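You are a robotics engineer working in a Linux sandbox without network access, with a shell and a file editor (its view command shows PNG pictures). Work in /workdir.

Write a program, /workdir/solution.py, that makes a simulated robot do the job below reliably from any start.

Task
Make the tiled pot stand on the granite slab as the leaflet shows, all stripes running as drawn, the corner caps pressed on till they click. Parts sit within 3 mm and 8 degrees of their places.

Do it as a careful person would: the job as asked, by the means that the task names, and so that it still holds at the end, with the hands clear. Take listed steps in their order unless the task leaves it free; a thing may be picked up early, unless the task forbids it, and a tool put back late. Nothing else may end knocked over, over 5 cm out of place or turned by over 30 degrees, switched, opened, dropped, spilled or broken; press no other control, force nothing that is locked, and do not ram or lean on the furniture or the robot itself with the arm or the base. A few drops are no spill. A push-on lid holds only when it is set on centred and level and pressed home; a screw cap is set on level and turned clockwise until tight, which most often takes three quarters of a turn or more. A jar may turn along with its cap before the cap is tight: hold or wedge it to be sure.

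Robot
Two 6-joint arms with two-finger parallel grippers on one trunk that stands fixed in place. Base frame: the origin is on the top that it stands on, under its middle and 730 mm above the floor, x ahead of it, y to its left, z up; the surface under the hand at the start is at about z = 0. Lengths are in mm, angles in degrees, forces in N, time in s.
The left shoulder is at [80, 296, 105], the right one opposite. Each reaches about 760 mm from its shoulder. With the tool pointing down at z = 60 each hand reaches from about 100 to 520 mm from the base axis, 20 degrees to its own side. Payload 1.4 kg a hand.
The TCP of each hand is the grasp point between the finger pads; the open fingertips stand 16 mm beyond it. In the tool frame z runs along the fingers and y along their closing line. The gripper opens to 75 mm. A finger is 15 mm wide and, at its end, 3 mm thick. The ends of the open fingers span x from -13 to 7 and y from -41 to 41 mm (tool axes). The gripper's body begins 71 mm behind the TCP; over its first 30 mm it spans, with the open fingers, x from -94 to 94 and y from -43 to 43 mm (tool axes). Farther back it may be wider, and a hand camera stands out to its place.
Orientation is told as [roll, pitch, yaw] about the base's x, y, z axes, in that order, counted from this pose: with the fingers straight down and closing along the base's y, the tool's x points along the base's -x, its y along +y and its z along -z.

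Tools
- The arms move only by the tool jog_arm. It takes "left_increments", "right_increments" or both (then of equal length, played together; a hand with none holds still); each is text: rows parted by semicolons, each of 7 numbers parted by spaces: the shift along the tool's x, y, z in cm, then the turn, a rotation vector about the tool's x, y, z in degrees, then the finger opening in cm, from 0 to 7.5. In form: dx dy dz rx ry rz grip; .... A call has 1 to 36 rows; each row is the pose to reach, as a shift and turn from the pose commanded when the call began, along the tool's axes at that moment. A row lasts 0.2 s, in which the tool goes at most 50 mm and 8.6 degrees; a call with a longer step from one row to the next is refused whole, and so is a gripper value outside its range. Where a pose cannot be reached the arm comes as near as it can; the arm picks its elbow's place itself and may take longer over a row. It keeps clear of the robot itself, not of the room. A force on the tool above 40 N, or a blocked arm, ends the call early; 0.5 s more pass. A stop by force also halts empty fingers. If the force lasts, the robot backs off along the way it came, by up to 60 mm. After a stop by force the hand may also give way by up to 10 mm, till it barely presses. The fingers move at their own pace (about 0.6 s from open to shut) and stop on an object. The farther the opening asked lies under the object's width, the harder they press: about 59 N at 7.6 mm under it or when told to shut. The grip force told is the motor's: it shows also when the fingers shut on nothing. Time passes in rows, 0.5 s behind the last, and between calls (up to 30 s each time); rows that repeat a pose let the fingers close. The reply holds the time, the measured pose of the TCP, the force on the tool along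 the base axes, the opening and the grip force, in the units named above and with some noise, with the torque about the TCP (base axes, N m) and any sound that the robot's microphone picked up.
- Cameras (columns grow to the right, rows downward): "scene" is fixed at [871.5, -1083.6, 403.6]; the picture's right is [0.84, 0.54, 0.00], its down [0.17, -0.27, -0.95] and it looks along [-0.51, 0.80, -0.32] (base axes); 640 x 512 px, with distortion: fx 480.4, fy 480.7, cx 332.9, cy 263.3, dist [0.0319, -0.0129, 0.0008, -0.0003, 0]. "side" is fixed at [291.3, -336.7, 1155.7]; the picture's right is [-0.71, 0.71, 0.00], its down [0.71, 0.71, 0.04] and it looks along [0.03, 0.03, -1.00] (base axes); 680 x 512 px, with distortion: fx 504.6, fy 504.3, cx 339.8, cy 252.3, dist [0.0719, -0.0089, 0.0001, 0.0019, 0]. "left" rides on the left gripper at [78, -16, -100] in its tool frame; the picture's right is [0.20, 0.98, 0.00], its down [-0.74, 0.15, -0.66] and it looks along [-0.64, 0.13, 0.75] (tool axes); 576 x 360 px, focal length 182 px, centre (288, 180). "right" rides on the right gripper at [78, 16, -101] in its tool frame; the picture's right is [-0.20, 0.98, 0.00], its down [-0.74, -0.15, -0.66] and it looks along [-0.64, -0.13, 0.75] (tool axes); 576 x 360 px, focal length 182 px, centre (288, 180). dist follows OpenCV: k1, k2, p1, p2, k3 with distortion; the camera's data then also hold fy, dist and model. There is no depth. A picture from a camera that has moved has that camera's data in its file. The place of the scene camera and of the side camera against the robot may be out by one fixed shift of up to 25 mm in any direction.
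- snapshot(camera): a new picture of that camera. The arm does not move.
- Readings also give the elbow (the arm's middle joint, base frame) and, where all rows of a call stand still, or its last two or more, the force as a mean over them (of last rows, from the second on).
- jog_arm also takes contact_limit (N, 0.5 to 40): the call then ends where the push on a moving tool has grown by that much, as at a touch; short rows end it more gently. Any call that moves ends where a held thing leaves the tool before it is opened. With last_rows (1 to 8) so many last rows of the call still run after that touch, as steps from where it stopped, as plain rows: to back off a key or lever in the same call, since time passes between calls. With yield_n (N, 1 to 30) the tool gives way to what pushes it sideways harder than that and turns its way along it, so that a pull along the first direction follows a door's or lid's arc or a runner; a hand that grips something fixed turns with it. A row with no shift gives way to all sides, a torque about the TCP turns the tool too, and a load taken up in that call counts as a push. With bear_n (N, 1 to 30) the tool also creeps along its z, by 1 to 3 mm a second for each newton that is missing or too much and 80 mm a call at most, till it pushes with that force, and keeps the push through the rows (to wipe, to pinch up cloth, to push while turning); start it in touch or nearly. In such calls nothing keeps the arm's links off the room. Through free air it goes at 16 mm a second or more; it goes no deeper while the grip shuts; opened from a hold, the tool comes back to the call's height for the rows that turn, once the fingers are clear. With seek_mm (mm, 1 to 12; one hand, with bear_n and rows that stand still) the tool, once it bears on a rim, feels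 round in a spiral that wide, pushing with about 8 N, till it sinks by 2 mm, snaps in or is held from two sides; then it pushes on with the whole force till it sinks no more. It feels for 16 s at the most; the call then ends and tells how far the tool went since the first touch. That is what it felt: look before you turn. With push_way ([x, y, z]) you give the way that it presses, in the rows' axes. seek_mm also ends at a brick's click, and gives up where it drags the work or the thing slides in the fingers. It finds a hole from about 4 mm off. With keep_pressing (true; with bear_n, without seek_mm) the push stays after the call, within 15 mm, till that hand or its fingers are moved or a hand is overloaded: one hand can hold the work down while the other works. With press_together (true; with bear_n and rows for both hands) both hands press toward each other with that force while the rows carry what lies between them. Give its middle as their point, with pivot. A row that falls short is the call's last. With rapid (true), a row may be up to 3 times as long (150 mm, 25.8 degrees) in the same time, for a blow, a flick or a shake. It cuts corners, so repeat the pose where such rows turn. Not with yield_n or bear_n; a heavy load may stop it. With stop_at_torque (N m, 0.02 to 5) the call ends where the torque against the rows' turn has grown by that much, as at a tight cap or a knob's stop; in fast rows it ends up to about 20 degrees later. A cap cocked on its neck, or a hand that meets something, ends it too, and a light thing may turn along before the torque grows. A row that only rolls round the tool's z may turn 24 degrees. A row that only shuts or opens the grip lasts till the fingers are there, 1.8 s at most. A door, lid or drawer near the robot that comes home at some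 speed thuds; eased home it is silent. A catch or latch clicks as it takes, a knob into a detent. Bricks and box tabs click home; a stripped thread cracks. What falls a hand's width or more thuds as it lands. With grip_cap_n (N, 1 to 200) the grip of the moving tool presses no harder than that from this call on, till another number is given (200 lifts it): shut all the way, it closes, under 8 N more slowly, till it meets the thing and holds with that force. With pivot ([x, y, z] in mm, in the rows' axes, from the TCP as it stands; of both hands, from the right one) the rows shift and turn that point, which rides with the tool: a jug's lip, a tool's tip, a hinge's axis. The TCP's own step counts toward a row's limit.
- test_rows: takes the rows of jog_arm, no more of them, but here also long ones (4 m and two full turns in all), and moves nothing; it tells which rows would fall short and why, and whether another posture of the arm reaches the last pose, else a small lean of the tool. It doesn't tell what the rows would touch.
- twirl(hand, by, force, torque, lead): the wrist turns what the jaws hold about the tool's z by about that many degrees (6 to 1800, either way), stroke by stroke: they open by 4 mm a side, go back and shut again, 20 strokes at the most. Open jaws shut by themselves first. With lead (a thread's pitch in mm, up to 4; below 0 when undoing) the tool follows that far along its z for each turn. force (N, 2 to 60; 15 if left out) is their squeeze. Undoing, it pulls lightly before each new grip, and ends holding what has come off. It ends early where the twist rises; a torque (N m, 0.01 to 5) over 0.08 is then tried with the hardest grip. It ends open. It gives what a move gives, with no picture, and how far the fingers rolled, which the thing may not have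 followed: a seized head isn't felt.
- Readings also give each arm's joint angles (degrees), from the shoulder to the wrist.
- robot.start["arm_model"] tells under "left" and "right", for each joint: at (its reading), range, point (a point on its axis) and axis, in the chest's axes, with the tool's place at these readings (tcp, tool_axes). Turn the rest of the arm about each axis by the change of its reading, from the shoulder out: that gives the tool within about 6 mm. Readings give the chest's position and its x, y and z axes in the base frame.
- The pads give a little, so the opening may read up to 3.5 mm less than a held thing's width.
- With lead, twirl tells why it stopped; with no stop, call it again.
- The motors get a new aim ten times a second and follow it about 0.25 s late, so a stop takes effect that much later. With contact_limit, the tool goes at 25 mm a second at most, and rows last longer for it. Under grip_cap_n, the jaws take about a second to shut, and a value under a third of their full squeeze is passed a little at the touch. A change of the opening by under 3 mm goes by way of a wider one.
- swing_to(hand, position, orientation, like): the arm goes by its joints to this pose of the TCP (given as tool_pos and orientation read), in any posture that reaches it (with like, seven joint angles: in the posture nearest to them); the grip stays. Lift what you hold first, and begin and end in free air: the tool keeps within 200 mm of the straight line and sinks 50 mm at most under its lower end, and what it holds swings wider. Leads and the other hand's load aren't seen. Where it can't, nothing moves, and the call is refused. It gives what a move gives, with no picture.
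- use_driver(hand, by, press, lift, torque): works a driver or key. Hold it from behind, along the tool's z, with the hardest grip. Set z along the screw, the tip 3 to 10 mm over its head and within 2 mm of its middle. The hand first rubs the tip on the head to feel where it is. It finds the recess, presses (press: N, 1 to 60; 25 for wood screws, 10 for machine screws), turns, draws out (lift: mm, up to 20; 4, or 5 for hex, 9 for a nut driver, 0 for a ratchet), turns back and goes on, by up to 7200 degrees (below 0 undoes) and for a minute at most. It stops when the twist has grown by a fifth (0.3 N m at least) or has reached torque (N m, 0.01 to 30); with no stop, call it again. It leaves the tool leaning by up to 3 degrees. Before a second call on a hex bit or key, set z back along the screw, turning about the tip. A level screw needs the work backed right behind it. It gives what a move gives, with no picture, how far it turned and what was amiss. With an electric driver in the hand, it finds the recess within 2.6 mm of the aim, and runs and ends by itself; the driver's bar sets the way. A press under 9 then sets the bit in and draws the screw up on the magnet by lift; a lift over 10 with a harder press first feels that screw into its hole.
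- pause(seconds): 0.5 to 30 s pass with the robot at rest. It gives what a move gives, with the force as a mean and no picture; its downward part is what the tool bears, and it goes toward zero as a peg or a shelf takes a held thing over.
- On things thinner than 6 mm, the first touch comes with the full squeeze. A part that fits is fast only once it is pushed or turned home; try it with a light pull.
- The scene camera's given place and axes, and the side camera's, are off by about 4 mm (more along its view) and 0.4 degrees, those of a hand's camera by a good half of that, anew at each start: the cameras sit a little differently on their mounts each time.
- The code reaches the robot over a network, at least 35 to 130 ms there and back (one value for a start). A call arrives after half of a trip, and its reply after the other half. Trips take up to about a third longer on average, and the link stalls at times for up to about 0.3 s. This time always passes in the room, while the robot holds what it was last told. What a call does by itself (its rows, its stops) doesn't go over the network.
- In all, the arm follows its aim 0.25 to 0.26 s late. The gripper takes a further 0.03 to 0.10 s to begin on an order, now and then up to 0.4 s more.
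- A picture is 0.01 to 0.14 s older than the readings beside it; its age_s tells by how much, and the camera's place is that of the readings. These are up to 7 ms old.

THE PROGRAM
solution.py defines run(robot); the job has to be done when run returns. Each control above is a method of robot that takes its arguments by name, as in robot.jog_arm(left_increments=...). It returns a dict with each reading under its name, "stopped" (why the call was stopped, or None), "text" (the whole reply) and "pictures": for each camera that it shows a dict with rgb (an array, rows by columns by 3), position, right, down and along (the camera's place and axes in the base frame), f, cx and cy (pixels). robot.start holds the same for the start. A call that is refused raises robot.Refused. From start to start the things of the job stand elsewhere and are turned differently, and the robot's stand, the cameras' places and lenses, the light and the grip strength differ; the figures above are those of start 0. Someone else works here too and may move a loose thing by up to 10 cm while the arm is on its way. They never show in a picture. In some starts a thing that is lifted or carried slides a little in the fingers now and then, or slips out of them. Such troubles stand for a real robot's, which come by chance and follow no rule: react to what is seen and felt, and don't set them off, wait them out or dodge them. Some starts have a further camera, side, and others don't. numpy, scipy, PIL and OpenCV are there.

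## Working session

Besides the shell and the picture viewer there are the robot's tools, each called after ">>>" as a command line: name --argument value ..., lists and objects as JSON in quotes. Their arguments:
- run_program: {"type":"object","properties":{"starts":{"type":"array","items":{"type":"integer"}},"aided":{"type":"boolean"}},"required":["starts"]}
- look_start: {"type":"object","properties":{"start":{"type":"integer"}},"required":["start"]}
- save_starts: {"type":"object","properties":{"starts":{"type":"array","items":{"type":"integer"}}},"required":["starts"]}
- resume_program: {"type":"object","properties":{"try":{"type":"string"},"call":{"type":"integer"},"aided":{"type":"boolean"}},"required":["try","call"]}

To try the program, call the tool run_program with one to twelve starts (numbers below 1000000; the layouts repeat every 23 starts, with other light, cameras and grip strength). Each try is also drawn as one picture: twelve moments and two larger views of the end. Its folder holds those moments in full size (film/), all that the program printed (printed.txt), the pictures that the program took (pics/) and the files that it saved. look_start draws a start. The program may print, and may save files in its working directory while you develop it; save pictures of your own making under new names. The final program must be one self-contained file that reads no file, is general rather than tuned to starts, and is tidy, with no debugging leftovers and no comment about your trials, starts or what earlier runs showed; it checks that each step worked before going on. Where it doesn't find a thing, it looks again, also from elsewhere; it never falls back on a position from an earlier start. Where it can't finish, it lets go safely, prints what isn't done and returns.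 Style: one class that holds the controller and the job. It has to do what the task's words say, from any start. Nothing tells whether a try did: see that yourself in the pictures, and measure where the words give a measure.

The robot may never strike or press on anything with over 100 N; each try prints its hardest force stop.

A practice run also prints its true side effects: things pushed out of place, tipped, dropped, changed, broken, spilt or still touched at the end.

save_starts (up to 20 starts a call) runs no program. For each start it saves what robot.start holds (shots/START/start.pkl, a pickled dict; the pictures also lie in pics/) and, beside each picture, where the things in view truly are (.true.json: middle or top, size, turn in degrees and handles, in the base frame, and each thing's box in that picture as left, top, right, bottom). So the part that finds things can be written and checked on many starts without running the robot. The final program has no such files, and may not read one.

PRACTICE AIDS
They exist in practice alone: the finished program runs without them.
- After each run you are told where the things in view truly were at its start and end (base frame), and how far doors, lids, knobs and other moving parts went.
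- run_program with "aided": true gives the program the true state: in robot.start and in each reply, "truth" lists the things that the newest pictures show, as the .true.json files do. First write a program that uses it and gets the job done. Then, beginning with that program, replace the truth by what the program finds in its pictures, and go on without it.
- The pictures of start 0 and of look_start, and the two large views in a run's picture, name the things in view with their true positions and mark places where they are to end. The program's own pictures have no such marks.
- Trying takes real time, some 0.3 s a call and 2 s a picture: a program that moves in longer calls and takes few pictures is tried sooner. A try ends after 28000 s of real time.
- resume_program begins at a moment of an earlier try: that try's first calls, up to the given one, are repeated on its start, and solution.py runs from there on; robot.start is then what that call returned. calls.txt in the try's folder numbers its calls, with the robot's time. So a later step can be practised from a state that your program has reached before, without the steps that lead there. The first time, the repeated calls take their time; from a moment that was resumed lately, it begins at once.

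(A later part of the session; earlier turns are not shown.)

```bash
cd /workdir/dev; cat src/e_look.py
```

```text
    # ------------------------------------------------------------------------ looking
    def look(self, arm):
        """A view from this arm's hand camera."""
        picture = self.robot.snapshot(camera=arm.name)["pictures"][arm.name]
        told = shift(*picture["position"])
        axes = np.transpose([picture[axis] for axis in ("right", "down", "along")])
        told[:3, :3] = Rotation.from_matrix(axes).as_matrix()
        arm.q = solve_joints(arm.side, inverse(shoulder(arm.side)) @ told
                             @ inverse(camera_mount(arm.side)))
        view = Record(arm=arm, q=arm.q.copy(), other_q=self.other(arm).q.copy(),
                      held=arm.held, opening=arm.opening, image=picture["rgb"])
        view.call = _DBG.n  #dbg
        self.situate(view)
        return view

    def situate(self, view):
        """Works out from the arm's model where a picture was taken, and the table's shade."""
        view.tool = tool_pose(view.arm, view.q)
        view.camera = view.tool @ view.arm.mount
        view.clear = hand_mask(view.arm.mount, view.opening)
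        top, valid = top_view(view, below(view, 0), 8.0, 280)
        colours = top[valid] if valid.any() else view.image[view.clear > 0]
        grey = colours.mean(axis=1)
        dark = colours[grey <= np.percentile(grey, 60)]
        view.table = float(np.median(dark.mean(axis=1)))
        view.tint = dark.mean(axis=0) / dark.mean()

    def in_sight(self, view, points):
        """Which points a view shows, past the arms, the mast and the leaflet."""
        eye = view.camera[:3, 3]
        seen = sample(view.clear, project(carry(inverse(view.camera), points))) > 0.99
        own, own_sizes = arm_balls(view.arm, view.q)
        others, sizes = arm_balls(self.other(view.arm), view.other_q)
        gripper = len(BALLS[3])
        centres = np.vstack([own[:-gripper], others, TRUNK[:, :3]])
        radii = np.r_[own_sizes[:-gripper], sizes, TRUNK[:, 3]]
        seen &= (segment_distance(centres[:, None], eye, points) > radii[:, None] - 8).all(axis=0)
        if self.leaflet is not None:
            rays = eye + np.linspace(0.05, 1, 20)[:, None, None] * (points - eye)
            seen &= leaflet_distance(rays, self.leaflet).min(axis=0) > 0
        return seen

    def visit(self, arm, worth, margin=20):
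        """Goes to the most worthwhile lookout that it can reach and takes a picture there."""
        order = np.argsort(-worth)[:150]
        order = order[worth[order] > 0]
        for index in order[self.clearance(arm, self.lookouts[order]) > margin][:12]:
            if self.travel(arm, self.lookouts[index], margin):
                return self.look(arm)
        return None

    # ------------------------------------------------------------------------ calibrating
    def note_slab(self, view):
        """Takes a view of the bare slab as a measurement for the arm's model."""
        fit = find_slab(view)
        if fit is None or not fit.sound:
            return
        seen = view.camera @ fit.pose
        place = np.r_[seen[:2, 3], heading(seen)]
        self.slab_places = self.slab_places or [place]
        quarter = 90 * round((self.slab_places[-1][2] - place[2]) / 90)
        axes = np.kron(np.eye(2), spin(2, quarter)[:3, :3])
        spread = axes.T @ inverse(fit.information) @ axes
        spread += np.diag(np.square([0.8, 0.8, 0.8, 0.13, 0.13, 0.13]))
        sight = Record(q=view.q, pose=fit.pose @ spin(2, quarter), place=len(self.slab_places) - 1,
                       weight=inverse(np.linalg.cholesky(spread)))
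        view.arm.sights.append(sight)
        misfit, places, models = self.misfit, self.slab_places, [arm.model for arm in self.arms]
        self.adjust_models()
        if self.misfit > misfit + 22:                  # the slab has been moved
            debug("slab moved", self.misfit - misfit)  #dbg
            self.slab_places = places + [place + (0, 0, quarter)]
            sight.place += 1
            for arm, model in zip(self.arms, models):
                set_model(arm, model)
            self.adjust_models()

    def adjust_models(self):
        """Fits both arms' models and the slab's places to all views of the slab."""
        def misses(arm, model, places):
            set_model(arm, model)
            found = [(model - MODEL) / MODEL_SPREAD]
            if arm.sights:
                q, poses, weights, index = (np.array([getattr(sight, key) for sight in arm.sights])
                                            for key in ("q", "pose", "weight", "place"))
                slabs = np.array([flat(*place) for place in places.reshape(-1, 3)])[index]
                miss = to_vector(inverse(tool_pose(arm, q) @ arm.mount @ poses) @ slabs)
                found += list(np.einsum("nij,nj->ni", weights, miss))
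            return np.concatenate(found)

        def all_misses(values):
            *models, places = np.split(values, (len(MODEL), 2 * len(MODEL)))
            return np.concatenate([misses(arm, model, places)
                                   for arm, model in zip(self.arms, models)])

        values = np.concatenate([arm.model for arm in self.arms] + self.slab_places)
        for _ in range(2):
            miss = all_misses(values)
            slope = np.transpose([(all_misses(values + step) - miss) / 0.01
                                  for step in 0.01 * np.eye(len(values))])
            change = np.zeros(len(values))
            for _ in range(6):
                weighted = slope.T / np.sqrt(1 + ((miss + slope @ change) / 2) ** 2)
                change = -np.linalg.solve(weighted @ slope + 1e-6 * np.eye(len(values)),
                                          weighted @ miss)
            values = values + change
        self.misfit = np.sum(8 * (np.sqrt(1 + (all_misses(values) / 2) ** 2) - 1))
        self.slab_places = list(values[2 * len(MODEL):].reshape(-1, 3))
        self.slab = flat(*self.slab_places[-1])
        debug("models", len(self.arms[0].sights), len(self.arms[1].sights), float(self.misfit))  #dbg

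    def fit_fingers(self, arm, views):
        """Finds where the camera truly sits from the dark fingers in its pictures."""
        image = np.percentile([view.image for view in views], 88, axis=0).astype(np.float32)
        still = Record(image=image, clear=np.ones(PICTURE, np.float32))
        fit = fit_pose(still, inverse(camera_mount(arm.side)), finger_edges(views[-1].opening),
                       (5, 5, 5, 0.01, 0.01, 0.01), (10, 8, 5, 3, 2))
        debug("fingers", fit.share, (inverse(fit.pose) - camera_mount(arm.side))[:3, 3])  #dbg
        if fit.share > 0.6:
            arm.finger_mount = inverse(fit.pose)
            set_model(arm, arm.model)

    def fold(self, arm):
        """Draws an arm in and up where it stands, then turns it inward."""
        corners = [arm.command, np.r_[arm.command[0], FOLDED[1:5], arm.command[5]],
                   np.r_[FOLDED[:5], -110]]
        self.follow(arm, from_polar(between(to_polar(np.array(corners)))))

    def look_round(self):
        """The first pictures, from folded postures that need no knowledge of the room."""
        views = []
        for arm in self.arms:
            self.fold(arm)
            self.settle(arm)
        for azimuth in (35, 15, 50):
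            for arm in self.arms:
                for roll in (-110, -55, 0, 55, 110):
                    self.follow(arm, between([arm.command, np.r_[azimuth, FOLDED[1:5], roll]]))
                    views.append(self.look(arm))
                self.fit_fingers(arm, views[-5:])
                for view in views[-5:]:
                    self.situate(view)
                    self.note_slab(view)
            if self.slab is not None:
                for view in views:
                    self.situate(view)
                self.leaflet = find_leaflet(views, self.slab, 0.3)
                if self.leaflet is not None:
                    return views
        raise RuntimeError("the slab or the leaflet is not to be seen")

    def park(self, arm):
        """Takes an arm up out of the other's way; tells whether it is there."""
        return length(arm.command - PARKED) < 1 or self.travel(arm, PARKED)

    def take_over(self, arm):
        """Makes way for an arm to work."""
        self.park(self.other(arm))
        self.active = arm
        return arm

    def calibrate(self, arm):
        """Views the slab from unlike postures, which shows how the arm truly stands."""
        points = carry(self.slab, np.array([(x, y, SLAB_TOP) for x in (-90, -30, 30, 90)
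                                            for y in (-90, -30, 30, 90)]))
        views = []
        while len(views) < 14 and len(arm.sights) < 9 + (len(views) < 6) * 99:
            sharp = sharpness(arm, self.lookouts, points)
            tried = [sight.q for sight in arm.sights] + [view.q for view in views] + [FOLDED]
            novelty = length((self.lookouts[:, None] - tried) / UNLIKE).min(axis=1)
            worth = (sharp > 0).mean(axis=1) ** 2 * np.minimum(sharp.mean(axis=1), 0.7) * novelty
            view = self.visit(arm, worth, 50 if len(arm.sights) < 3 else 35)
            if view is None:
                break
            views.append(view)
            self.note_slab(view)
        return views

    def survey(self):
        """Finds slab and leaflet, calibrates both arms and notes the parts seen meanwhile."""
        views = self.look_round()
        for arm in sorted(self.arms, key=lambda arm: -len(arm.sights)):
            views += self.calibrate(self.take_over(arm))
        for view in views:
            self.situate(view)
        leaflet = find_leaflet(views, self.slab, 0.5)
        self.leaflet = self.leaflet if leaflet is None else leaflet
        self.footing += [(self.leaflet @ shift(y=y))[:2, 3] for y in (-150, 150)]
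        for view in views:
            self.note_parts(view)

    # ------------------------------------------------------------------------ finding parts
    def slab_gap(self, points):
        return box_distance(points, self.slab, np.array([SLAB_HALF, SLAB_HALF, PIN_TOP / 2]))

    def on_slab(self):
        """The placed parts, in the world's frame."""
        return [Record(kind=part.kind, pose=self.slab @ part.pose) for part in self.placed]

    def is_raised(self, part):
        """Whether a loose part rests on the slab or on another part rather than on the table."""
        gap = self.slab_gap(carry(part.pose, outline(part.kind))).min()
        return part.propped or part.pose[2, 3] > 3 and gap < 5 + lean(part.pose) / 4

    def is_placed(self, view, part):
        """Whether what a view shows as a loose part may just be one of the placed ones."""
        if part.kind == "strip":
            brown = [one for one in self.on_slab() if one.kind in ("strip", "centre")]
            return lines_up(view, part, brown)
        seen = along_ray(view, part.pose, SLAB_TOP)
        return any(length((one.pose - seen)[:2, 3]) < 9 or overlap(one, part)
                   for one in self.on_slab() if HALF[one.kind] == HALF[part.kind])

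    def is_stray(self, view, part):
        """Whether what a view shows on the slab can truly be a loose part that rests there."""
        lying = [one for one in self.loose(part.kind) if not self.is_raised(one)]
        return (part.sharpness > 0.55 and self.is_raised(part) and part.pose[2, 3] < 36
                and carry(part.pose, outline(part.kind))[:, 2].min() > -7
                and not self.is_placed(view, part) and not lines_up(view, part, lying))

    def is_off_slab(self, view, part):
        """Whether what a view shows as a part on the table is nothing that belongs to the slab."""
        inner = carry(levelled(part.pose, THICKNESS), 0.7 * outline(part.kind))
        tried = [Record(kind="strip", pose=self.slab @ slot.pose) for slot in self.slots
                 if slot.kind == part.kind == "strip" and slot.failures]
        return (self.slab_gap(inner).min() > 0 and not self.is_placed(view, part)
                and not lines_up(view, part, tried))

    def inland(self, points):
        """How far points lie inside the area that is known to be table."""
        lying = [part.pose[:2, 3] for part in self.parts if part.sharpness > 0.4]
        return depth_in_hull(points, self.footing + lying + [self.slab[:2, 3]])

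    def drop(self, part):
        self.parts = [known for known in self.parts if known is not part]

    def lose(self, part):
        """Gives up what is known of a part; it is looked for round its last place next."""
        self.drop(part)
        self.lost = part.pose

    def reach_to(self, points):
        """How far points lie from the nearer shoulder, as seen from above."""
        return np.min([length(points[..., :2] - arm.base[:2, 3]) for arm in self.arms], axis=0)

    def is_plausible(self, view, part, share=0.6):
        """Whether a view can have shown that share of a part at its place, within reach."""
        corners = carry(part.pose, 0.7 * outline(part.kind) + (0, 0, THICKNESS))
        held = view.held and [Record(kind=view.held.kind, pose=view.tool @ view.held.pose)]
        return (self.in_sight(view, corners).mean() >= share
                and not (held and lines_up(view, part, held))
                and self.reach_to(corners).min() < FULL_REACH)

    def note(self, part):
        """Adds a part to the known ones, unless something has been seen there more sharply."""
        rivals = [known for known in self.parts if overlap(known, part)]
        if all(part.sharpness > min(0.85 * known.sharpness, 0.7) for known in rivals):
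            self.parts = [known for known in self.parts if not overlap(known, part)] + [part]

    def note_parts(self, view, span=400, stray=None):
        """Adds the loose parts on the table, and those of the stray kind on the slab."""
        shown = self.in_sight(view, self.ground) & (
            np.abs(self.ground - view.camera[:3, 3])[:, :2].max(axis=1) < span - 60)
        self.seen = np.maximum(self.seen, shown * sharpness(view.arm, view.q[None], self.ground)[0])
        for part in find_parts(view, below(view, 0), span):
            if self.is_off_slab(view, part) and self.is_plausible(view, part):
                self.note(part)
        if stray:
            for part in self.glimpses(view, stray, self.slab, 250, self.parts):
                self.note(part)
            for part in find_strays(view, self.slab, stray) if stray != "strip" else ():
                if self.is_stray(view, part) and self.is_plausible(view, part):
                    self.note(part)

    def glimpses(self, view, kind, plane, span, known):
        """The unknown parts of a kind that a view shows on the table, if only in part."""
        strips = [other for other in known if other.kind == kind == "strip"]
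        return [part for part in find_parts(view, plane, span, kind)
                if self.is_off_slab(view, part) and self.is_plausible(view, part, 0.2)
                and not any(overlap(part, other) for other in known)
                and not (part.propped and lines_up(view, part, strips))]

    def follow_up(self, view, kind):
        """Takes a second look, from elsewhere, at what a view shows only in part or from afar."""
        arm, postures = view.arm, self.lookouts
        for glimpse in self.glimpses(view, kind, below(view, 0), 520, self.parts)[:3]:
            corners = carry(glimpse.pose, 1.3 * outline(kind) + (0, 0, THICKNESS))
            closer = self.visit(arm, sharpness(arm, postures, corners).min(axis=1))
            part = closer and self.find_near(closer, glimpse)
            debug("glimpse", kind, glimpse.pose[:2, 3], part and part.pose[:2, 3])  #dbg
            if part and length((part.pose - glimpse.pose)[:2, 3]) < 45:
                return self.note(part)

    def loose(self, kind):
        return [part for part in self.parts if part.kind == kind]

    def doubt(self, pose):
        """Marks the surroundings of a place as worth another look."""
        near = length(self.ground[:, :2] - pose[:2, 3]) < 140
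        self.seen[near], self.interest[near] = 0, 5

    def search(self, kind):
        """Looks over what it has not yet seen well, till it knows one more such part."""
        weight = (self.interest * (leaflet_distance(self.ground, self.leaflet) > 5)
                  * (self.reach_to(self.ground) < FULL_REACH - 30))
        weight /= 1 + (length(self.ground - self.slab[:3, 3]) / 330) ** 4
        known, wanted = len(self.loose(kind)), 0.45
        for _ in range(14):
            cells = np.flatnonzero(weight * (wanted - self.seen) > 0.002)
            if not len(cells):
                break
            sharp = [np.minimum(sharpness(arm, self.lookouts, self.ground[cells]), wanted)
                     for arm in self.arms]
            gains = [(np.maximum(one - np.maximum(self.seen[cells], 0.2), 0) @ weight[cells])
                     * (1.3 if arm is self.active else 1) for arm, one in zip(self.arms, sharp)]
            index = int(np.argmax([gain.max() for gain in gains]))
            arm = self.take_over(self.arms[index])
            view = self.visit(arm, gains[index])
            if view is None:
                weight[cells] *= np.where(sharp[index][gains[index].argmax()] > 0.2, 0.3, 1)
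                continue
            self.note_parts(view)
            if len(self.loose(kind)) <= known:
                self.follow_up(view, kind)
            weight *= np.where(sharpness(arm, view.q[None], self.ground)[0] > 0.3, 0.4, 1)
            debug("search", kind, arm.name, float(gains[index].max()), len(self.parts))  #dbg
            if len(self.loose(kind)) > known:
                return
        self.seen = np.minimum(self.seen, 0.31)       # the next search begins afresh
        self.search_slab(kind)

    def search_slab(self, kind):
        """Looks over the slab from several sides for a part that has fallen on it."""
        known, placed, views = len(self.loose(kind)), len(self.placed), []
        for view in itertools.chain(self.overlook_slab(self.take_over(self.nearest_arm()), 5),
                                    self.overlook_rims() if kind in TILES else ()):
            views.append(view)
            for slot in [slot for slot in self.slots if slot.kind == kind and slot.failures]:
                found = self.judge(view, kind, slot.pose)
                if found.seated:
                    self.fill(slot, slot.pose)
                elif found.rough:
                    self.note(found)
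            self.note_parts(view, 300, kind)
            if len(self.loose(kind)) <= known and len(self.placed) == placed:
                self.follow_up(view, kind)
            debug("search slab", kind, len(self.parts))  #dbg
            if len(self.loose(kind)) > known or len(self.placed) > placed:
                return
        if kind == "strip" and len(views) > 2:
            lying = [Record(kind=kind, pose=inverse(self.slab) @ part.pose)
                     for part in self.loose(kind)]
            rod = find_rod(views, self.placed + lying)
            if rod is not None:
                part = loose_part(kind, self.slab @ shift(z=-1.5) @ rod)
                part.rough = self.is_raised(part)
                self.parts.append(part)
```

```bash
cd /workdir/dev; cat src/g_work.py
```

```text
    # ------------------------------------------------------------------------ measuring
    def sight_part(self, view, part, slack):
        """Measures a known part anew in a close view; tells whether it still lies about there."""
        if part.rough:
            return self.sight_inlaid(view, part, slack)
        kind, raised = part.kind, self.is_raised(part)
        rocking = (3, 3, 3) if raised else (2, 0.4, 0.4)
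        spread = (slack, slack, *rocking, 0.01 if kind == "cap" else slack)
        guess = part.pose if raised else levelled(part.pose, 0)
        found = fit_part(view, kind, guess, spread, (slack + 2, 4, 2.5, 1.5))
        found = found if raised else or_fallen(view, found, guess)
        debug("part", part.kind, to_vector(inverse(part.pose) @ found.pose), "z", float(found.pose[2, 3]), float(found.share), float(found.likeness))  #dbg
        if raised and kind == "cap" and found.pose[2, 3] < SLAB_TOP:     # too small to tell by size
            found.pose = levelled(along_ray(view, found.pose, SLAB_TOP))
        double = raised and self.is_placed(view, found)
        glazed = kind in TILES and slack < 4           # glare may wash its stripes out
        least = 0.7 if found.share < 0.8 else 0.15 if glazed else 0.5
        if not found.outlined or found.likeness < least or double:
            found = None if raised else self.find_near(view, part)
        if found is None:
            self.drop(part)
            self.doubt(part.pose)
            self.note_parts(view, 300, kind if raised else None)
            return False
        moved = length((found.pose - part.pose)[:2, 3])
        found.pose = max(found.pose @ symmetries(kind), key=lambda pose: pose[:3, 0] @ guess[:3, 0])
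        part.pose, part.sharpness, part.upright = found.pose, found.sharpness, found.upright
        part.propped = (part.propped or found.propped) and found.pose[2, 3] > PROPPED - 1
        return moved < 25

    def find_near(self, view, part):
        """The part as a view shows it on the table some way from its known place, or None."""
        span = 100 + int(1.2 * HALF[part.kind][0])
        found = self.glimpses(view, part.kind, levelled(part.pose, 0), span,
                              [known for known in self.parts if known is not part])
        debug("near", [(one.pose[:2, 3], one.upright, float(one.share)) for one in found])  #dbg
        return min(found, key=lambda one: length((one.pose - part.pose)[:2, 3]), default=None)

    def sight_held(self, view):
        """How the part lies in the tool's frame; it may have slid or swung between the pads."""
        held = view.arm.held
        if held.rough:
            return held.pose
        tight = (2.5, 0.5, 0.7, 0.3, 0.4, 0.5) if held.kind == "strip" else (2.5, 1, 1, 0.4, 1, 0.8)
        firm, free = (fit_part(view, held.kind, view.tool @ held.pose, spread, reaches,
                               pivot=inverse(held.pose) @ shift(z=TIP - 3))
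                      for spread, reaches in ((tight, (5, 3, 2, 1.5)),
                                              ((6, 1, 3, 0.6, 7, 0.8), (10, 7, 4, 2.5, 1.5))))
        debug("held", to_vector(inverse(view.tool) @ firm.pose @ inverse(held.pose)), float(firm.share), to_vector(inverse(view.tool) @ free.pose @ inverse(held.pose)), float(free.share), float(firm.likeness))  #dbg
        poor, gain = {"cap": (0.45, 0.35), "strip": (0.6, 0.25)}.get(held.kind, (1, 0.12))
        if firm.share < poor and free.share > firm.share + gain:
            held.pose = inverse(view.tool) @ free.pose
            return held.pose
        return inverse(view.tool) @ firm.pose

    def sight_slab(self, view, guess, slack):
        """Gives a view the slab's pose as it has it, wherever it may have been moved, if it can."""
        fit = refit_slab(view, guess, self.placed, slack)
        debug("slab", to_vector(inverse(guess) @ view.camera @ fit.pose), fit.count, float(fit.share), getattr(fit, "groups", 0))  #dbg
        if not fit.sound:
            other = find_slab(view, self.placed, heading(guess) + np.arange(-36, 37, 6), 60)
            debug("slab sought", other and (to_vector(inverse(guess) @ view.camera @ other.pose), other.count, other.share, other.groups))  #dbg
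            if other is not None and other.count >= fit.count and (
                    other.sound or length((view.camera @ other.pose - guess)[:2, 3]) < 25):
                fit = other
            elif fit.share < 0.7 or fit.count < 50:
                return False
        view.slab = view.camera @ fit.pose
        self.slab = levelled(view.slab, 0)
        return True

    def sight_inlaid(self, view, part, slack):
        """Measures a part on the slab anew by the slab itself; tells whether that is in view."""
        place = inverse(self.slab) @ part.pose
        if not self.sight_slab(view, self.slab, slack):
            return False
        part.pose = view.slab @ place
        return True

    def overlook_slab(self, arm, tries=5, part=None):
        """Yields views that show the slab from above, and this part on it, each from elsewhere."""
        points = carry(self.slab, np.array([(x, y, SLAB_TOP) for x in (-100, 0, 100)
                                            for y in (-100, 0, 100)]))
        sharp = sharpness(arm, self.lookouts, points)
        worth = (sharp > 0).mean(axis=1) ** 2 * np.minimum(sharp, 0.8).mean(axis=1)
        if part is not None:
            points = carry(part.pose, outline(part.kind) + (0, 0, THICKNESS))
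            worth *= 0.1 + (sharpness(arm, self.lookouts, points).min(axis=1) > 0.4)
        for _ in range(tries):
            view = self.visit(arm, worth)
            if view is None:
                return
            worth *= np.minimum(length((self.lookouts - view.q) / UNLIKE) / 1.5, 1)
            if self.sight_slab(view, self.slab, 6):
                yield view

    def overlook_rims(self):
        """Yields views that face what may lean on each of the slab's rims."""
        for side in range(0, 360, 90):
            slope = self.slab @ spin(2, side) @ shift(SLAB_HALF, z=SLAB_TOP) @ spin(1, 50)
            points, worths = carry(slope, np.outer((-100, 0, 100), (0, 1, 0))), []
            for arm in self.arms:
                eyes = (inverse(slope) @ tool_pose(arm, self.lookouts) @ arm.mount)[:, :3, 3]
                sharp = np.minimum(sharpness(arm, self.lookouts, points).min(axis=1), 0.7)
                worths.append(sharp * (eyes[:, 2] / length(eyes) - 0.4))
            index = int(np.argmax(np.max(worths, axis=1)))
            view = self.visit(self.take_over(self.arms[index]), worths[index])
            if view is not None and self.sight_slab(view, self.slab, 6):
                yield view

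    # ------------------------------------------------------------------------ fetching
    def approach(self, arm, part, hold, sight):
        """Brings the tool above its hold on a part and looks; tells whether the part is there."""
        there = self.travel(arm, hovering(arm, part.pose @ hold)) and sight(self.look(arm), part, 6)
        if not there:
            self.failed_picks.append((arm, part.pose @ hold))
        return there

    def pick(self, arm, part, grasp):
        """Takes a loose part up, once the fingers are seen to stand right beside it."""
        self.take_over(arm)
        size, q = width(part.kind), joints_for(arm, part.pose @ grasp)
        self.rise(arm, CARRY_HEIGHT - 6, 8)
        arm.grip = next((size + extra for extra in (20, 13)
                         if self.elbow_room(arm, q, size + extra, part) > 5), size + 7)
        if not self.approach(arm, part, grasp, self.sight_part):
            return
        if self.elbow_room(arm, joints_for(arm, part.pose @ grasp), size + 7, part) < -1.5:
            debug("no room")  #dbg
            return
        trim = np.zeros(3)
        for leeway in (1, 1.2, 1.5, 2):
            if not self.descend(arm, shift(*trim) @ part.pose @ grasp, 16):
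                break
            view = self.look(arm)
            if not self.sight_part(view, part, 3):
                break
            miss = ((view.tool - part.pose @ grasp) @ (0, 0, TIP, 1))[:3]
            debug("pick miss", miss, arm.force)  #dbg
            stopped = self.is_raised(part) and arm.force[2] > 3.5 and 0 < miss[2] < 3.5
            if length(miss[:2]) < 3 * leeway and (abs(miss[2] + 0.5) < 1.3 * leeway or stopped):
                return self.take(arm, part, grasp)
            trim = np.clip(trim - 0.4 * (miss + (0, 0, 0.5)), -3, 3)
        self.failed_picks.append((arm, part.pose @ grasp))

    def take(self, arm, part, grasp):
        """Shuts the fingers and lifts the part, if the opening shows that they have it."""
        size, rough = width(part.kind), part.rough or part.upright
        self.set_grip(arm, size - 8)
        if part.kind == "strip" and (rough or arm.opening < size - 3.5):
            rough = True
            self.set_grip(arm, THICKNESS - 8)
        least, most = (THICKNESS, size + 2) if rough else (size, size)
        debug("closed", arm.opening)  #dbg
        if not least - 3.5 < arm.opening < most + 1.5:
            self.failed_picks.append((arm, part.pose @ grasp))
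            self.set_grip(arm, max(size, arm.opening) + 10)
            if part.rough:
                self.lose(part)
            return
        self.drop(part)
        self.footing.append(part.pose[:2, 3])
        self.fetches = 0
        off = to_vector(inverse(tool_pose(arm, arm.q)) @ part.pose @ grasp)
        off[1::2] = 0                                  # the pads centre and square the part
        tries = int(part.kind in TILES) if rough or self.is_raised(part) else 2
        arm.held = Record(kind=part.kind, pose=from_vector(off) @ inverse(grasp), tries=tries,
                          grasp=grasp, width=least, rough=rough)
        self.rise(arm)

    def press(self, arm, part, poke, push, move, sight, force=0):
        """Sets the shut fingertips on a part, then bears down with a force or slides by move."""
        self.take_over(arm)
        self.rise(arm, CARRY_HEIGHT - 6, 8)
        arm.grip = 0.0
        before = part.pose
        if (not self.approach(arm, part, inverse(before) @ levelled(before) @ poke, sight)
                or length((part.pose - before)[:2, 3]) > 15):
            return False
        tool = levelled(part.pose) @ poke
        landed = self.descend(arm, tool, 14, push)
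        if landed and force:
            self.bear_down(arm, force)
            self.failed_picks.append((arm, tool))      # a further press is to come another way
        elif landed:
            self.play(arm, self.line(arm, shift(z=-push) @ tool, move, 3 + length(move) / 25))
        debug("pressed", arm.force, (inverse(tool) @ tool_pose(arm, arm.q))[:3, 3], (tool_pose(arm, arm.q) - tool)[:3, 3], move)  #dbg
        self.rise(arm)
        return True

    def shove(self, arm, part, poke, move):
        """Moves a part over the table with the shut fingertips and looks where it has gone."""
        debug("shove", part.kind, arm.name, part.pose[:2, 3], move, float(180 - lean(poke)), (poke @ shift(z=TIP))[:3, 3])  #dbg
        tool = levelled(part.pose) @ poke
        if self.press(arm, part, poke, 3, move, self.sight_part):
            self.failed_picks.append((arm, tool))
            if self.is_raised(part):
                return self.lose(part)
            part.pose = shift(*move * (1 - RUN_UP / length(move))) @ levelled(part.pose, 0)
            self.rise(arm, 80)
            self.sight_part(self.look(arm), part, 6)

    def prod(self, part, push, move=(0, 0, 0), force=0):
        """Presses a part on the slab with whichever arm is best placed."""
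        costs = [self.poke_costs(arm, part, move=move) + 3 * (arm is not self.active)
                 for arm in self.arms]
        which, index = np.unravel_index(np.argmin(costs), np.shape(costs))
        if np.isfinite(np.min(costs)):
            poke = pokes()[0][index]
            self.press(self.arms[which], part, poke, push, move, self.sight_inlaid, force)

    def fetch(self, kind):
        """One step toward holding a part of this kind; one that defies the fingers is moved."""
        pick, shove = self.choose_pick(kind), None
        self.fetches += 1
        if pick is None or self.fetches % 4 == 0:
            shove = self.choose_shove(self.loose(kind) if pick is None else [pick[1]])
        if shove is not None:
            self.fetches = 0
            self.shove(*shove)
        elif pick is not None:
            self.pick(*pick)
        else:
            self.fetches = 0
            self.search(kind)

    # ------------------------------------------------------------------------ placing
    def release(self, arm, pose):
        """Lets go of a part that is to stand at this pose."""
        kind, arm.held = arm.held.kind, None
        tool = tool_pose(arm, arm.q)  #dbg
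        self.set_grip(arm, width(kind) + 8, ease=True)
        debug("opened", arm.opening, (tool_pose(arm, arm.q) - tool)[:3, 3])  #dbg
        self.rise(arm)
        self.parts.append(loose_part(kind, pose))

    def sightings(self, arm, place):
        """Brings the held part over a place; yields (view, its pose, its goal) at each look."""
        slab = self.slab
        hover = shift(z=CARRY_HEIGHT - SLAB_TOP) @ slab @ place @ inverse(arm.held.pose)
        if not self.travel(arm, joints_for(arm, hover)):
            return
        for slack in (6,) + (2,) * 9:
            if arm.held is None:
                return
            view = self.look(arm)
            seen = view.tool @ self.sight_held(view)
            if not self.sight_slab(view, slab, slack):
                next(self.overlook_slab(arm), None)
                return
            slab = view.slab
            debug("MISS", arm.held.kind, slack, to_vector(inverse(slab @ place) @ seen), arm.force)  #dbg
            if length((seen - slab @ place)[:2, 3]) > 20:
                return
            yield view, seen, slab @ place

    def is_hemmed_in(self, held, place):
        """Whether fingers that opened with the part at this place would meet its neighbours."""
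        fingers = carry(place @ inverse(held.pose), finger_skin(width(held.kind) + 8))
        return any(box_distance(fingers, part.pose, half_size(part.kind)).min() < 1
                   for part in self.placed)

    def let_in(self, arm, place):
        """Lets a tile slip into its field from just above it, with the fingertips over the joints.

        Fingers that opened inside a joint would lever a strip off its pins.
        """
        half = HALF[arm.held.kind][0]
        tips = np.array([(x, y, TIP) for x in (TIP_BACK, TIP_FRONT) for y in (-half, half)])
        for count, (view, seen, goal) in enumerate(self.sightings(arm, place)):
            off = to_vector(inverse(goal) @ seen)
            skew = np.abs(off[:2]).max() + half * abs(np.radians(off[5]))
            gap = carry(inverse(goal) @ view.tool, tips)[:, 2].min() - THICKNESS
            debug("let in", float(skew), float(gap))  #dbg
< truncated lines 276-314 >
...:
                return
            tool = goal @ inverse(seen) @ view.tool
            if stage == "pressed" and kind == "cap" and misses == 2 and 4.6 <= height < 11:
                down = -inverse(tool)[:3, 2]
                self.play(arm, np.array([arm.q] * 3), bear_n=6, seek_mm=3, push_way=down.tolist())
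            elif stage == "lined up" and length(aside) < 4:
                self.descend(arm, tool, barrier + 10, push=4)
                stage = "pressed"
            else:
                self.descend(arm, shift(z=barrier + 4) @ tool, 9)
                stage = "lined up"

    def touch_down(self, arm, spot):
        """Lowers the held part on a spot of the table that proves free; tells whether it has."""
        debug("spot", spot[:2, 3])  #dbg
        tool = spot @ arm.held.grasp
        if not self.travel(arm, joints_for(arm, shift(z=34) @ tool)) or arm.held is None:
            self.seen[length(self.ground - spot[:3, 3]) < 45] = 0
            return False
        self.note_parts(self.look(arm), 250)
        if self.table_room(arm.held.kind, spot[None])[0] < 5:
            return False
        self.descend(arm, tool, 16, push=5)
        return arm.held is not None

    def set_down(self, arm):
        """Puts the held part where it can be taken up with a better grasp."""
        spot = self.free_spot(arm, arm.held.kind, [arm.held.grasp])
        if spot is None:
            raise RuntimeError(f"there is no room to set the {NAMES[arm.held.kind]} down")
        if self.touch_down(arm, spot):
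            self.release(arm, levelled(tool_pose(arm, arm.q) @ arm.held.pose, 0))

    def right_cap(self, arm):
        """Sets down a cap that may have tumbled, and rolls it on till it stands upright."""
        def swing(start, end, height):
            holds = rolling_holds(np.linspace(start, end, 30), height + 6)
            self.follow(arm, np.vstack([arm.command, joints_for(arm, spot @ holds)]))
            self.descend(arm, spot @ rolling_holds(end, height), 6)

        grasp, size = arm.held.grasp, width("cap")
        arm.held.grasp = grasp = spin(2, np.degrees(np.arctan2(grasp[0, 1], grasp[1, 1]))) @ grasp
        spot = self.free_spot(arm, "cap", [grasp, *rolling_holds((-SWING, SWING), ROLL_LOW)])
        if spot is None:
            return self.set_down(arm)
        if not self.touch_down(arm, spot):
            return
        for tilt in (np.degrees(np.arcsin(grasp[0, 2])), SWING, SWING):
            self.set_grip(arm, size + 10, ease=True)
            swing(tilt, -SWING, ROLL_LOW)
            spot, tumbled = cap_from_above(self.look(arm), spot)
            if not tumbled:
                break
            debug("TURN OVER", float(tilt))  #dbg
            self.descend(arm, spot @ rolling_holds(-SWING, ROLL_LOW), 6)
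            self.set_grip(arm, size - 8)
            debug("regrip", arm.opening, arm.force)  #dbg
            if arm.held is not None:
                swing(-SWING, SWING, ROLL_HIGH)
            if arm.held is None:
                return
        self.release(arm, spot)

    def lay_flat(self, arm):
        """Sets down a strip that stands upright in the fingers, and leans it over till it falls."""
        for side in (1, -1):
            holds = toppling_holds(arm.held.grasp, side)
            spot = self.free_spot(arm, "strip", [arm.held.grasp, *holds[10::10]])
            if spot is not None:
                break
        else:
            return self.set_down(arm)
        if not self.touch_down(arm, spot):
            return
        self.set_grip(arm, width("strip") + 8, ease=True)
        self.descend(arm, spot @ holds[0], 6)
        self.set_grip(arm, THICKNESS - 8)
        debug("TOPPLE", side, arm.opening, arm.q, joints_for(arm, spot @ holds[-1])); self.look(arm)  #dbg
        if arm.held is not None:
            self.follow(arm, np.vstack([arm.command, joints_for(arm, spot @ holds)]))
            self.descend(arm, spot @ holds[-1], 6)
            debug("leant over", arm.opening, arm.force); self.look(arm)  #dbg
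            self.set_grip(arm, THICKNESS + 5)
            away = 30 * side * spot[:3, 1] + (0, 0, 4)
            self.play(arm, self.line(arm, spot @ holds[-1], away, 3))
            self.look(arm)  #dbg
        if arm.held is not None:
            self.release(arm, spot @ shift(y=side * (width("strip") + THICKNESS) / 2))

    def deliver(self, arm):
        """Takes the held part to the slab, or to the table if it is no good there as it is held."""
        costs, places = self.slot_costs(arm, arm.held.kind, inverse(arm.held.pose)[None])
        if arm.held.rough and arm.opening < THICKNESS + 3:
            return self.lay_flat(arm)
        if not np.isfinite(costs[0]) or not arm.held.tries:
            doubtful = arm.held.kind == "cap" and arm.held.tries < 2
            return self.right_cap(arm) if doubtful else self.set_down(arm)
        slot, place = places[0]
        arm.held.tries -= 1
        slot.failures, slot.pressed = slot.failures + 1, False
        if slot.kind in TILES and self.is_hemmed_in(arm.held, place):
            self.let_in(arm, place)
        else:
            self.insert(arm, place)

    # ------------------------------------------------------------------------ checking
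    def judge(self, view, kind, place):
        """The part that a view shows near a place, and whether it is seated there.

        A strip that rests on its pins is told as a rough part.
        """
        goal = view.slab @ place
        others = [part for part in self.on_slab() if length((part.pose - goal)[:2, 3]) > 10]
        free, reaches = (2, 2, 2.5, 3, 3, 0.01 if kind == "cap" else 2), (6, 4, 2.5, 1.5)
        found = fit_part(view, kind, goal, free, reaches, others)
        if kind == "strip":
            pinned, perch = check_holes(view, goal)
            found.seated = pinned == 2
            if perch is not None:
                found.pose, found.rough = self.slab @ inverse(view.slab) @ perch, True
        elif kind == "cap":
            fit = fit_part(view, kind, goal, (2, 2, 0.7, 0.5, 0.5, 0.01), reaches, others)
            found.seated = (fit.share > 0.78 and fit.likeness > 0.6
                            and length((fit.pose - goal)[:2, 3]) < 2)
        else:
            fit = fit_part(view, kind, goal, free, reaches[1:], others)
            off = to_vector(inverse(goal) @ fit.pose)
            found.seated = (fit.share > 0.5 and fit.likeness > 0.6
                            and length(off[:2]) < 1.8 and off[2] < 2 and length(off[3:]) < 3)
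        debug("JUDGE", kind, to_vector(inverse(goal) @ found.pose), float(found.share), float(found.likeness), found.seated, "PERCH" * found.rough)  #dbg
        found.seen = found.seated or found.share > 0.5 and found.likeness > 0.6
        return found

    def at_slot(self, kind):
        """A (loose part, free slot, place) where such a part lies nearly right, or None."""
        for part, slot in itertools.product(self.loose(kind), self.slots):
            for place in slot.pose @ symmetries(kind) if slot.kind == kind else ():
                off = to_vector(inverse(self.slab @ place) @ part.pose)
                if length(off[:2]) < 7 and abs(off[5]) < 11 and part.nudges < 4:
                    return part, slot, place
        return None

    def views_of(self, part):
        """Yields views of a part on the slab, the nearest first."""
        if length((tool_pose(self.active, self.active.q) - part.pose)[:2, 3]) < 60:
            view = self.look(self.active)
            if self.sight_slab(view, self.slab, 3):
                yield view
        yield from self.overlook_slab(self.take_over(self.nearest_arm()), 3, part)

    def fill(self, slot, place):
        """Takes a slot as done."""
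        self.slots = [other for other in self.slots if other is not slot]
        self.placed.append(Record(kind=slot.kind, slot=slot, pose=place))
        seated = self.on_slab()[-1]
        self.parts = [part for part in self.parts
                      if part.kind != slot.kind or length((part.pose - seated.pose)[:2, 3]) > 9]

    def unperch(self, strip, slot, place):
        """Presses a strip that rests on its pins once, if it is near; else it is to be taken up."""
        debug("UNPERCH", slot.pressed, to_vector(inverse(self.slab @ place) @ strip.pose))  #dbg
        self.parts.append(strip)
        if slot.pressed or length((strip.pose - self.slab @ place)[:2, 3]) > 3:
            strip.nudges = 4
        else:
            slot.pressed = True
            self.prod(strip, 3, force=7)

    def seat(self, part, slot, place):
        """Checks a part at its place; presses a perched strip home, rubs a tile off a rib."""
        part.nudges += 1
        astray = None
        for view in self.views_of(part):
            found = self.judge(view, part.kind, place)
            clicked = part.kind == "cap" and self.clicks > self.count("cap")
            if found.seated or clicked and found.seen:
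                self.drop(part)
                return self.fill(slot, place)
            if found.rough:
                self.drop(part)
                return self.unperch(found, slot, place)
            if found.seen and part.kind in TILES:
                part.pose = self.slab @ inverse(view.slab) @ found.pose
                way = part.pose[:2, 2] * 20 + (self.slab @ place - part.pose)[:2, 3]
                return self.prod(part, 6, np.r_[(9 + 2 * part.nudges) * way / length(way), 0])
            astray = found if found.seen else astray
        if astray is None and not part.rough:
            self.lose(part)
        else:
            part.pose, part.nudges = part.pose if part.rough else astray.pose, 4

    def count(self, kind):
        """How many parts of a kind are in their places."""
        return sum(part.kind == kind for part in self.placed)

    def nearest_arm(self):
        return min(self.arms, key=lambda arm: length((arm.base - self.slab)[:2, 3]))

    def click_caps(self):
        """Presses the placed caps, the latest first, till there has been a click for each."""
        caps = [part for part in self.on_slab() if part.kind == "cap"]
        for cap, force in itertools.product(caps[::-1], (10, 16)):
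            if self.clicks < len(caps):
                self.prod(cap, 3, force=force)

    def recover(self, kind):
        """Looks for a part that has left the fingers."""
        def nearby():
            return sum(length((part.pose - place)[:2, 3]) < 150 for part in self.loose(kind))

        place, self.lost = levelled(self.lost, 0), None
        known, by_slab = nearby(), self.slab_gap(place[None, :3, 3])[0] < 100
        self.doubt(place)
        self.rise(self.active, 70)
        self.set_grip(self.active, OPEN)
        view = self.look(self.active)
        self.note_parts(view, 300, kind if by_slab else None)
        if nearby() <= known:
            self.follow_up(view, kind)
        if by_slab and nearby() <= known:
            self.search_slab(kind)

    def inspect(self):
        """Looks the work over from several sides and reopens the places that are in doubt."""
        parts = [part for part in self.placed if part.kind != "cap" or self.clicks < 4]
        seated, perched = np.zeros(len(parts), bool), {}
        for count, view in enumerate(self.overlook_slab(self.take_over(self.nearest_arm()), 4)):
            verdicts = [self.judge(view, part.kind, part.pose) for part in parts]
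            seated |= [found.seated for found in verdicts]
            perched.update((index, found) for index, found in enumerate(verdicts) if found.rough)
            if count and seated.all():
                break
        for index, part in enumerate(parts):
            if seated[index] and index not in perched:
                continue
            debug("SUSPECT", part.kind, part.pose[:2, 3])  #dbg
            self.placed = [other for other in self.placed if other is not part]
            self.slots.append(part.slot)
            if index in perched:
                self.unperch(perched[index], part.slot, part.pose)
            else:
                self.parts.append(loose_part(part.kind, self.slab @ part.pose))

    # ------------------------------------------------------------------------ the whole job
    def step(self, kind):
        """Does the next thing toward filling a place of this kind."""
        keep(self, _DBG.n)  #dbg
        nearly = self.at_slot(kind)
        if self.active.held is not None:
            self.deliver(self.active)
        elif self.lost is not None:
            self.recover(kind)
        elif nearly is not None:
            caps = self.count("cap")
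            self.seat(*nearly)
            if self.count("cap") > caps:
                self.click_caps()
        else:
            self.fetch(kind)

    def assemble(self, steps):
        """Fills the places in the leaflet's order; stops at a step that cannot be finished."""
        for kind in steps:
            patience = 0
            while any(slot.kind == kind for slot in self.slots):
                left = len(self.slots)
                self.step(kind)
                patience = 0 if len(self.slots) < left else patience + 1
                if patience > PATIENCE:
                    raise RuntimeError(f"one {NAMES[kind]} could not be found or put in its place")
            self.click_caps()

    def work(self):
        """Does the whole job; whatever happens, it ends with empty hands and tells what is left."""
        try:
            self.survey()
            for steps in (STEPS[:2], STEPS):           # once the tiles are in, no strip comes out
                self.assemble(steps)
                for _ in range(3):
                    self.inspect()
                    if not any(slot.kind in steps for slot in self.slots):
                        break
                    self.assemble(steps)
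        except Exception as error:
            print("Stopped:", error)
            debug(_tb.format_exc())  #dbg
        for kind in STEPS:
            missing = sum(slot.kind == kind for slot in self.slots)
            if missing:
                print(f"Not done: {missing} x {NAMES[kind]} not in place")
        if self.clicks < self.count("cap"):
            print("Not done: a corner cap was not heard to click")
        self.withdraw()

    def withdraw(self):
        """Puts down what is held, at worst right where the hand is, and takes the hands away."""
        arm = self.active
        for _ in range(3):
            if arm.held is not None:
                with suppress(RuntimeError):
                    self.set_down(arm)
        if arm.held is not None:
            tool = tool_pose(arm, arm.q)
            down = self.line(arm, tool, (0, 0, -self.lowest(arm, arm.q)), 4)
            self.play(arm, down, contact_limit=12)
            if arm.held is not None:
                self.release(arm, tool_pose(arm, arm.q) @ arm.held.pose)
        if self.leaflet is not None:
            for arm in self.arms:
                self.park(arm)
```

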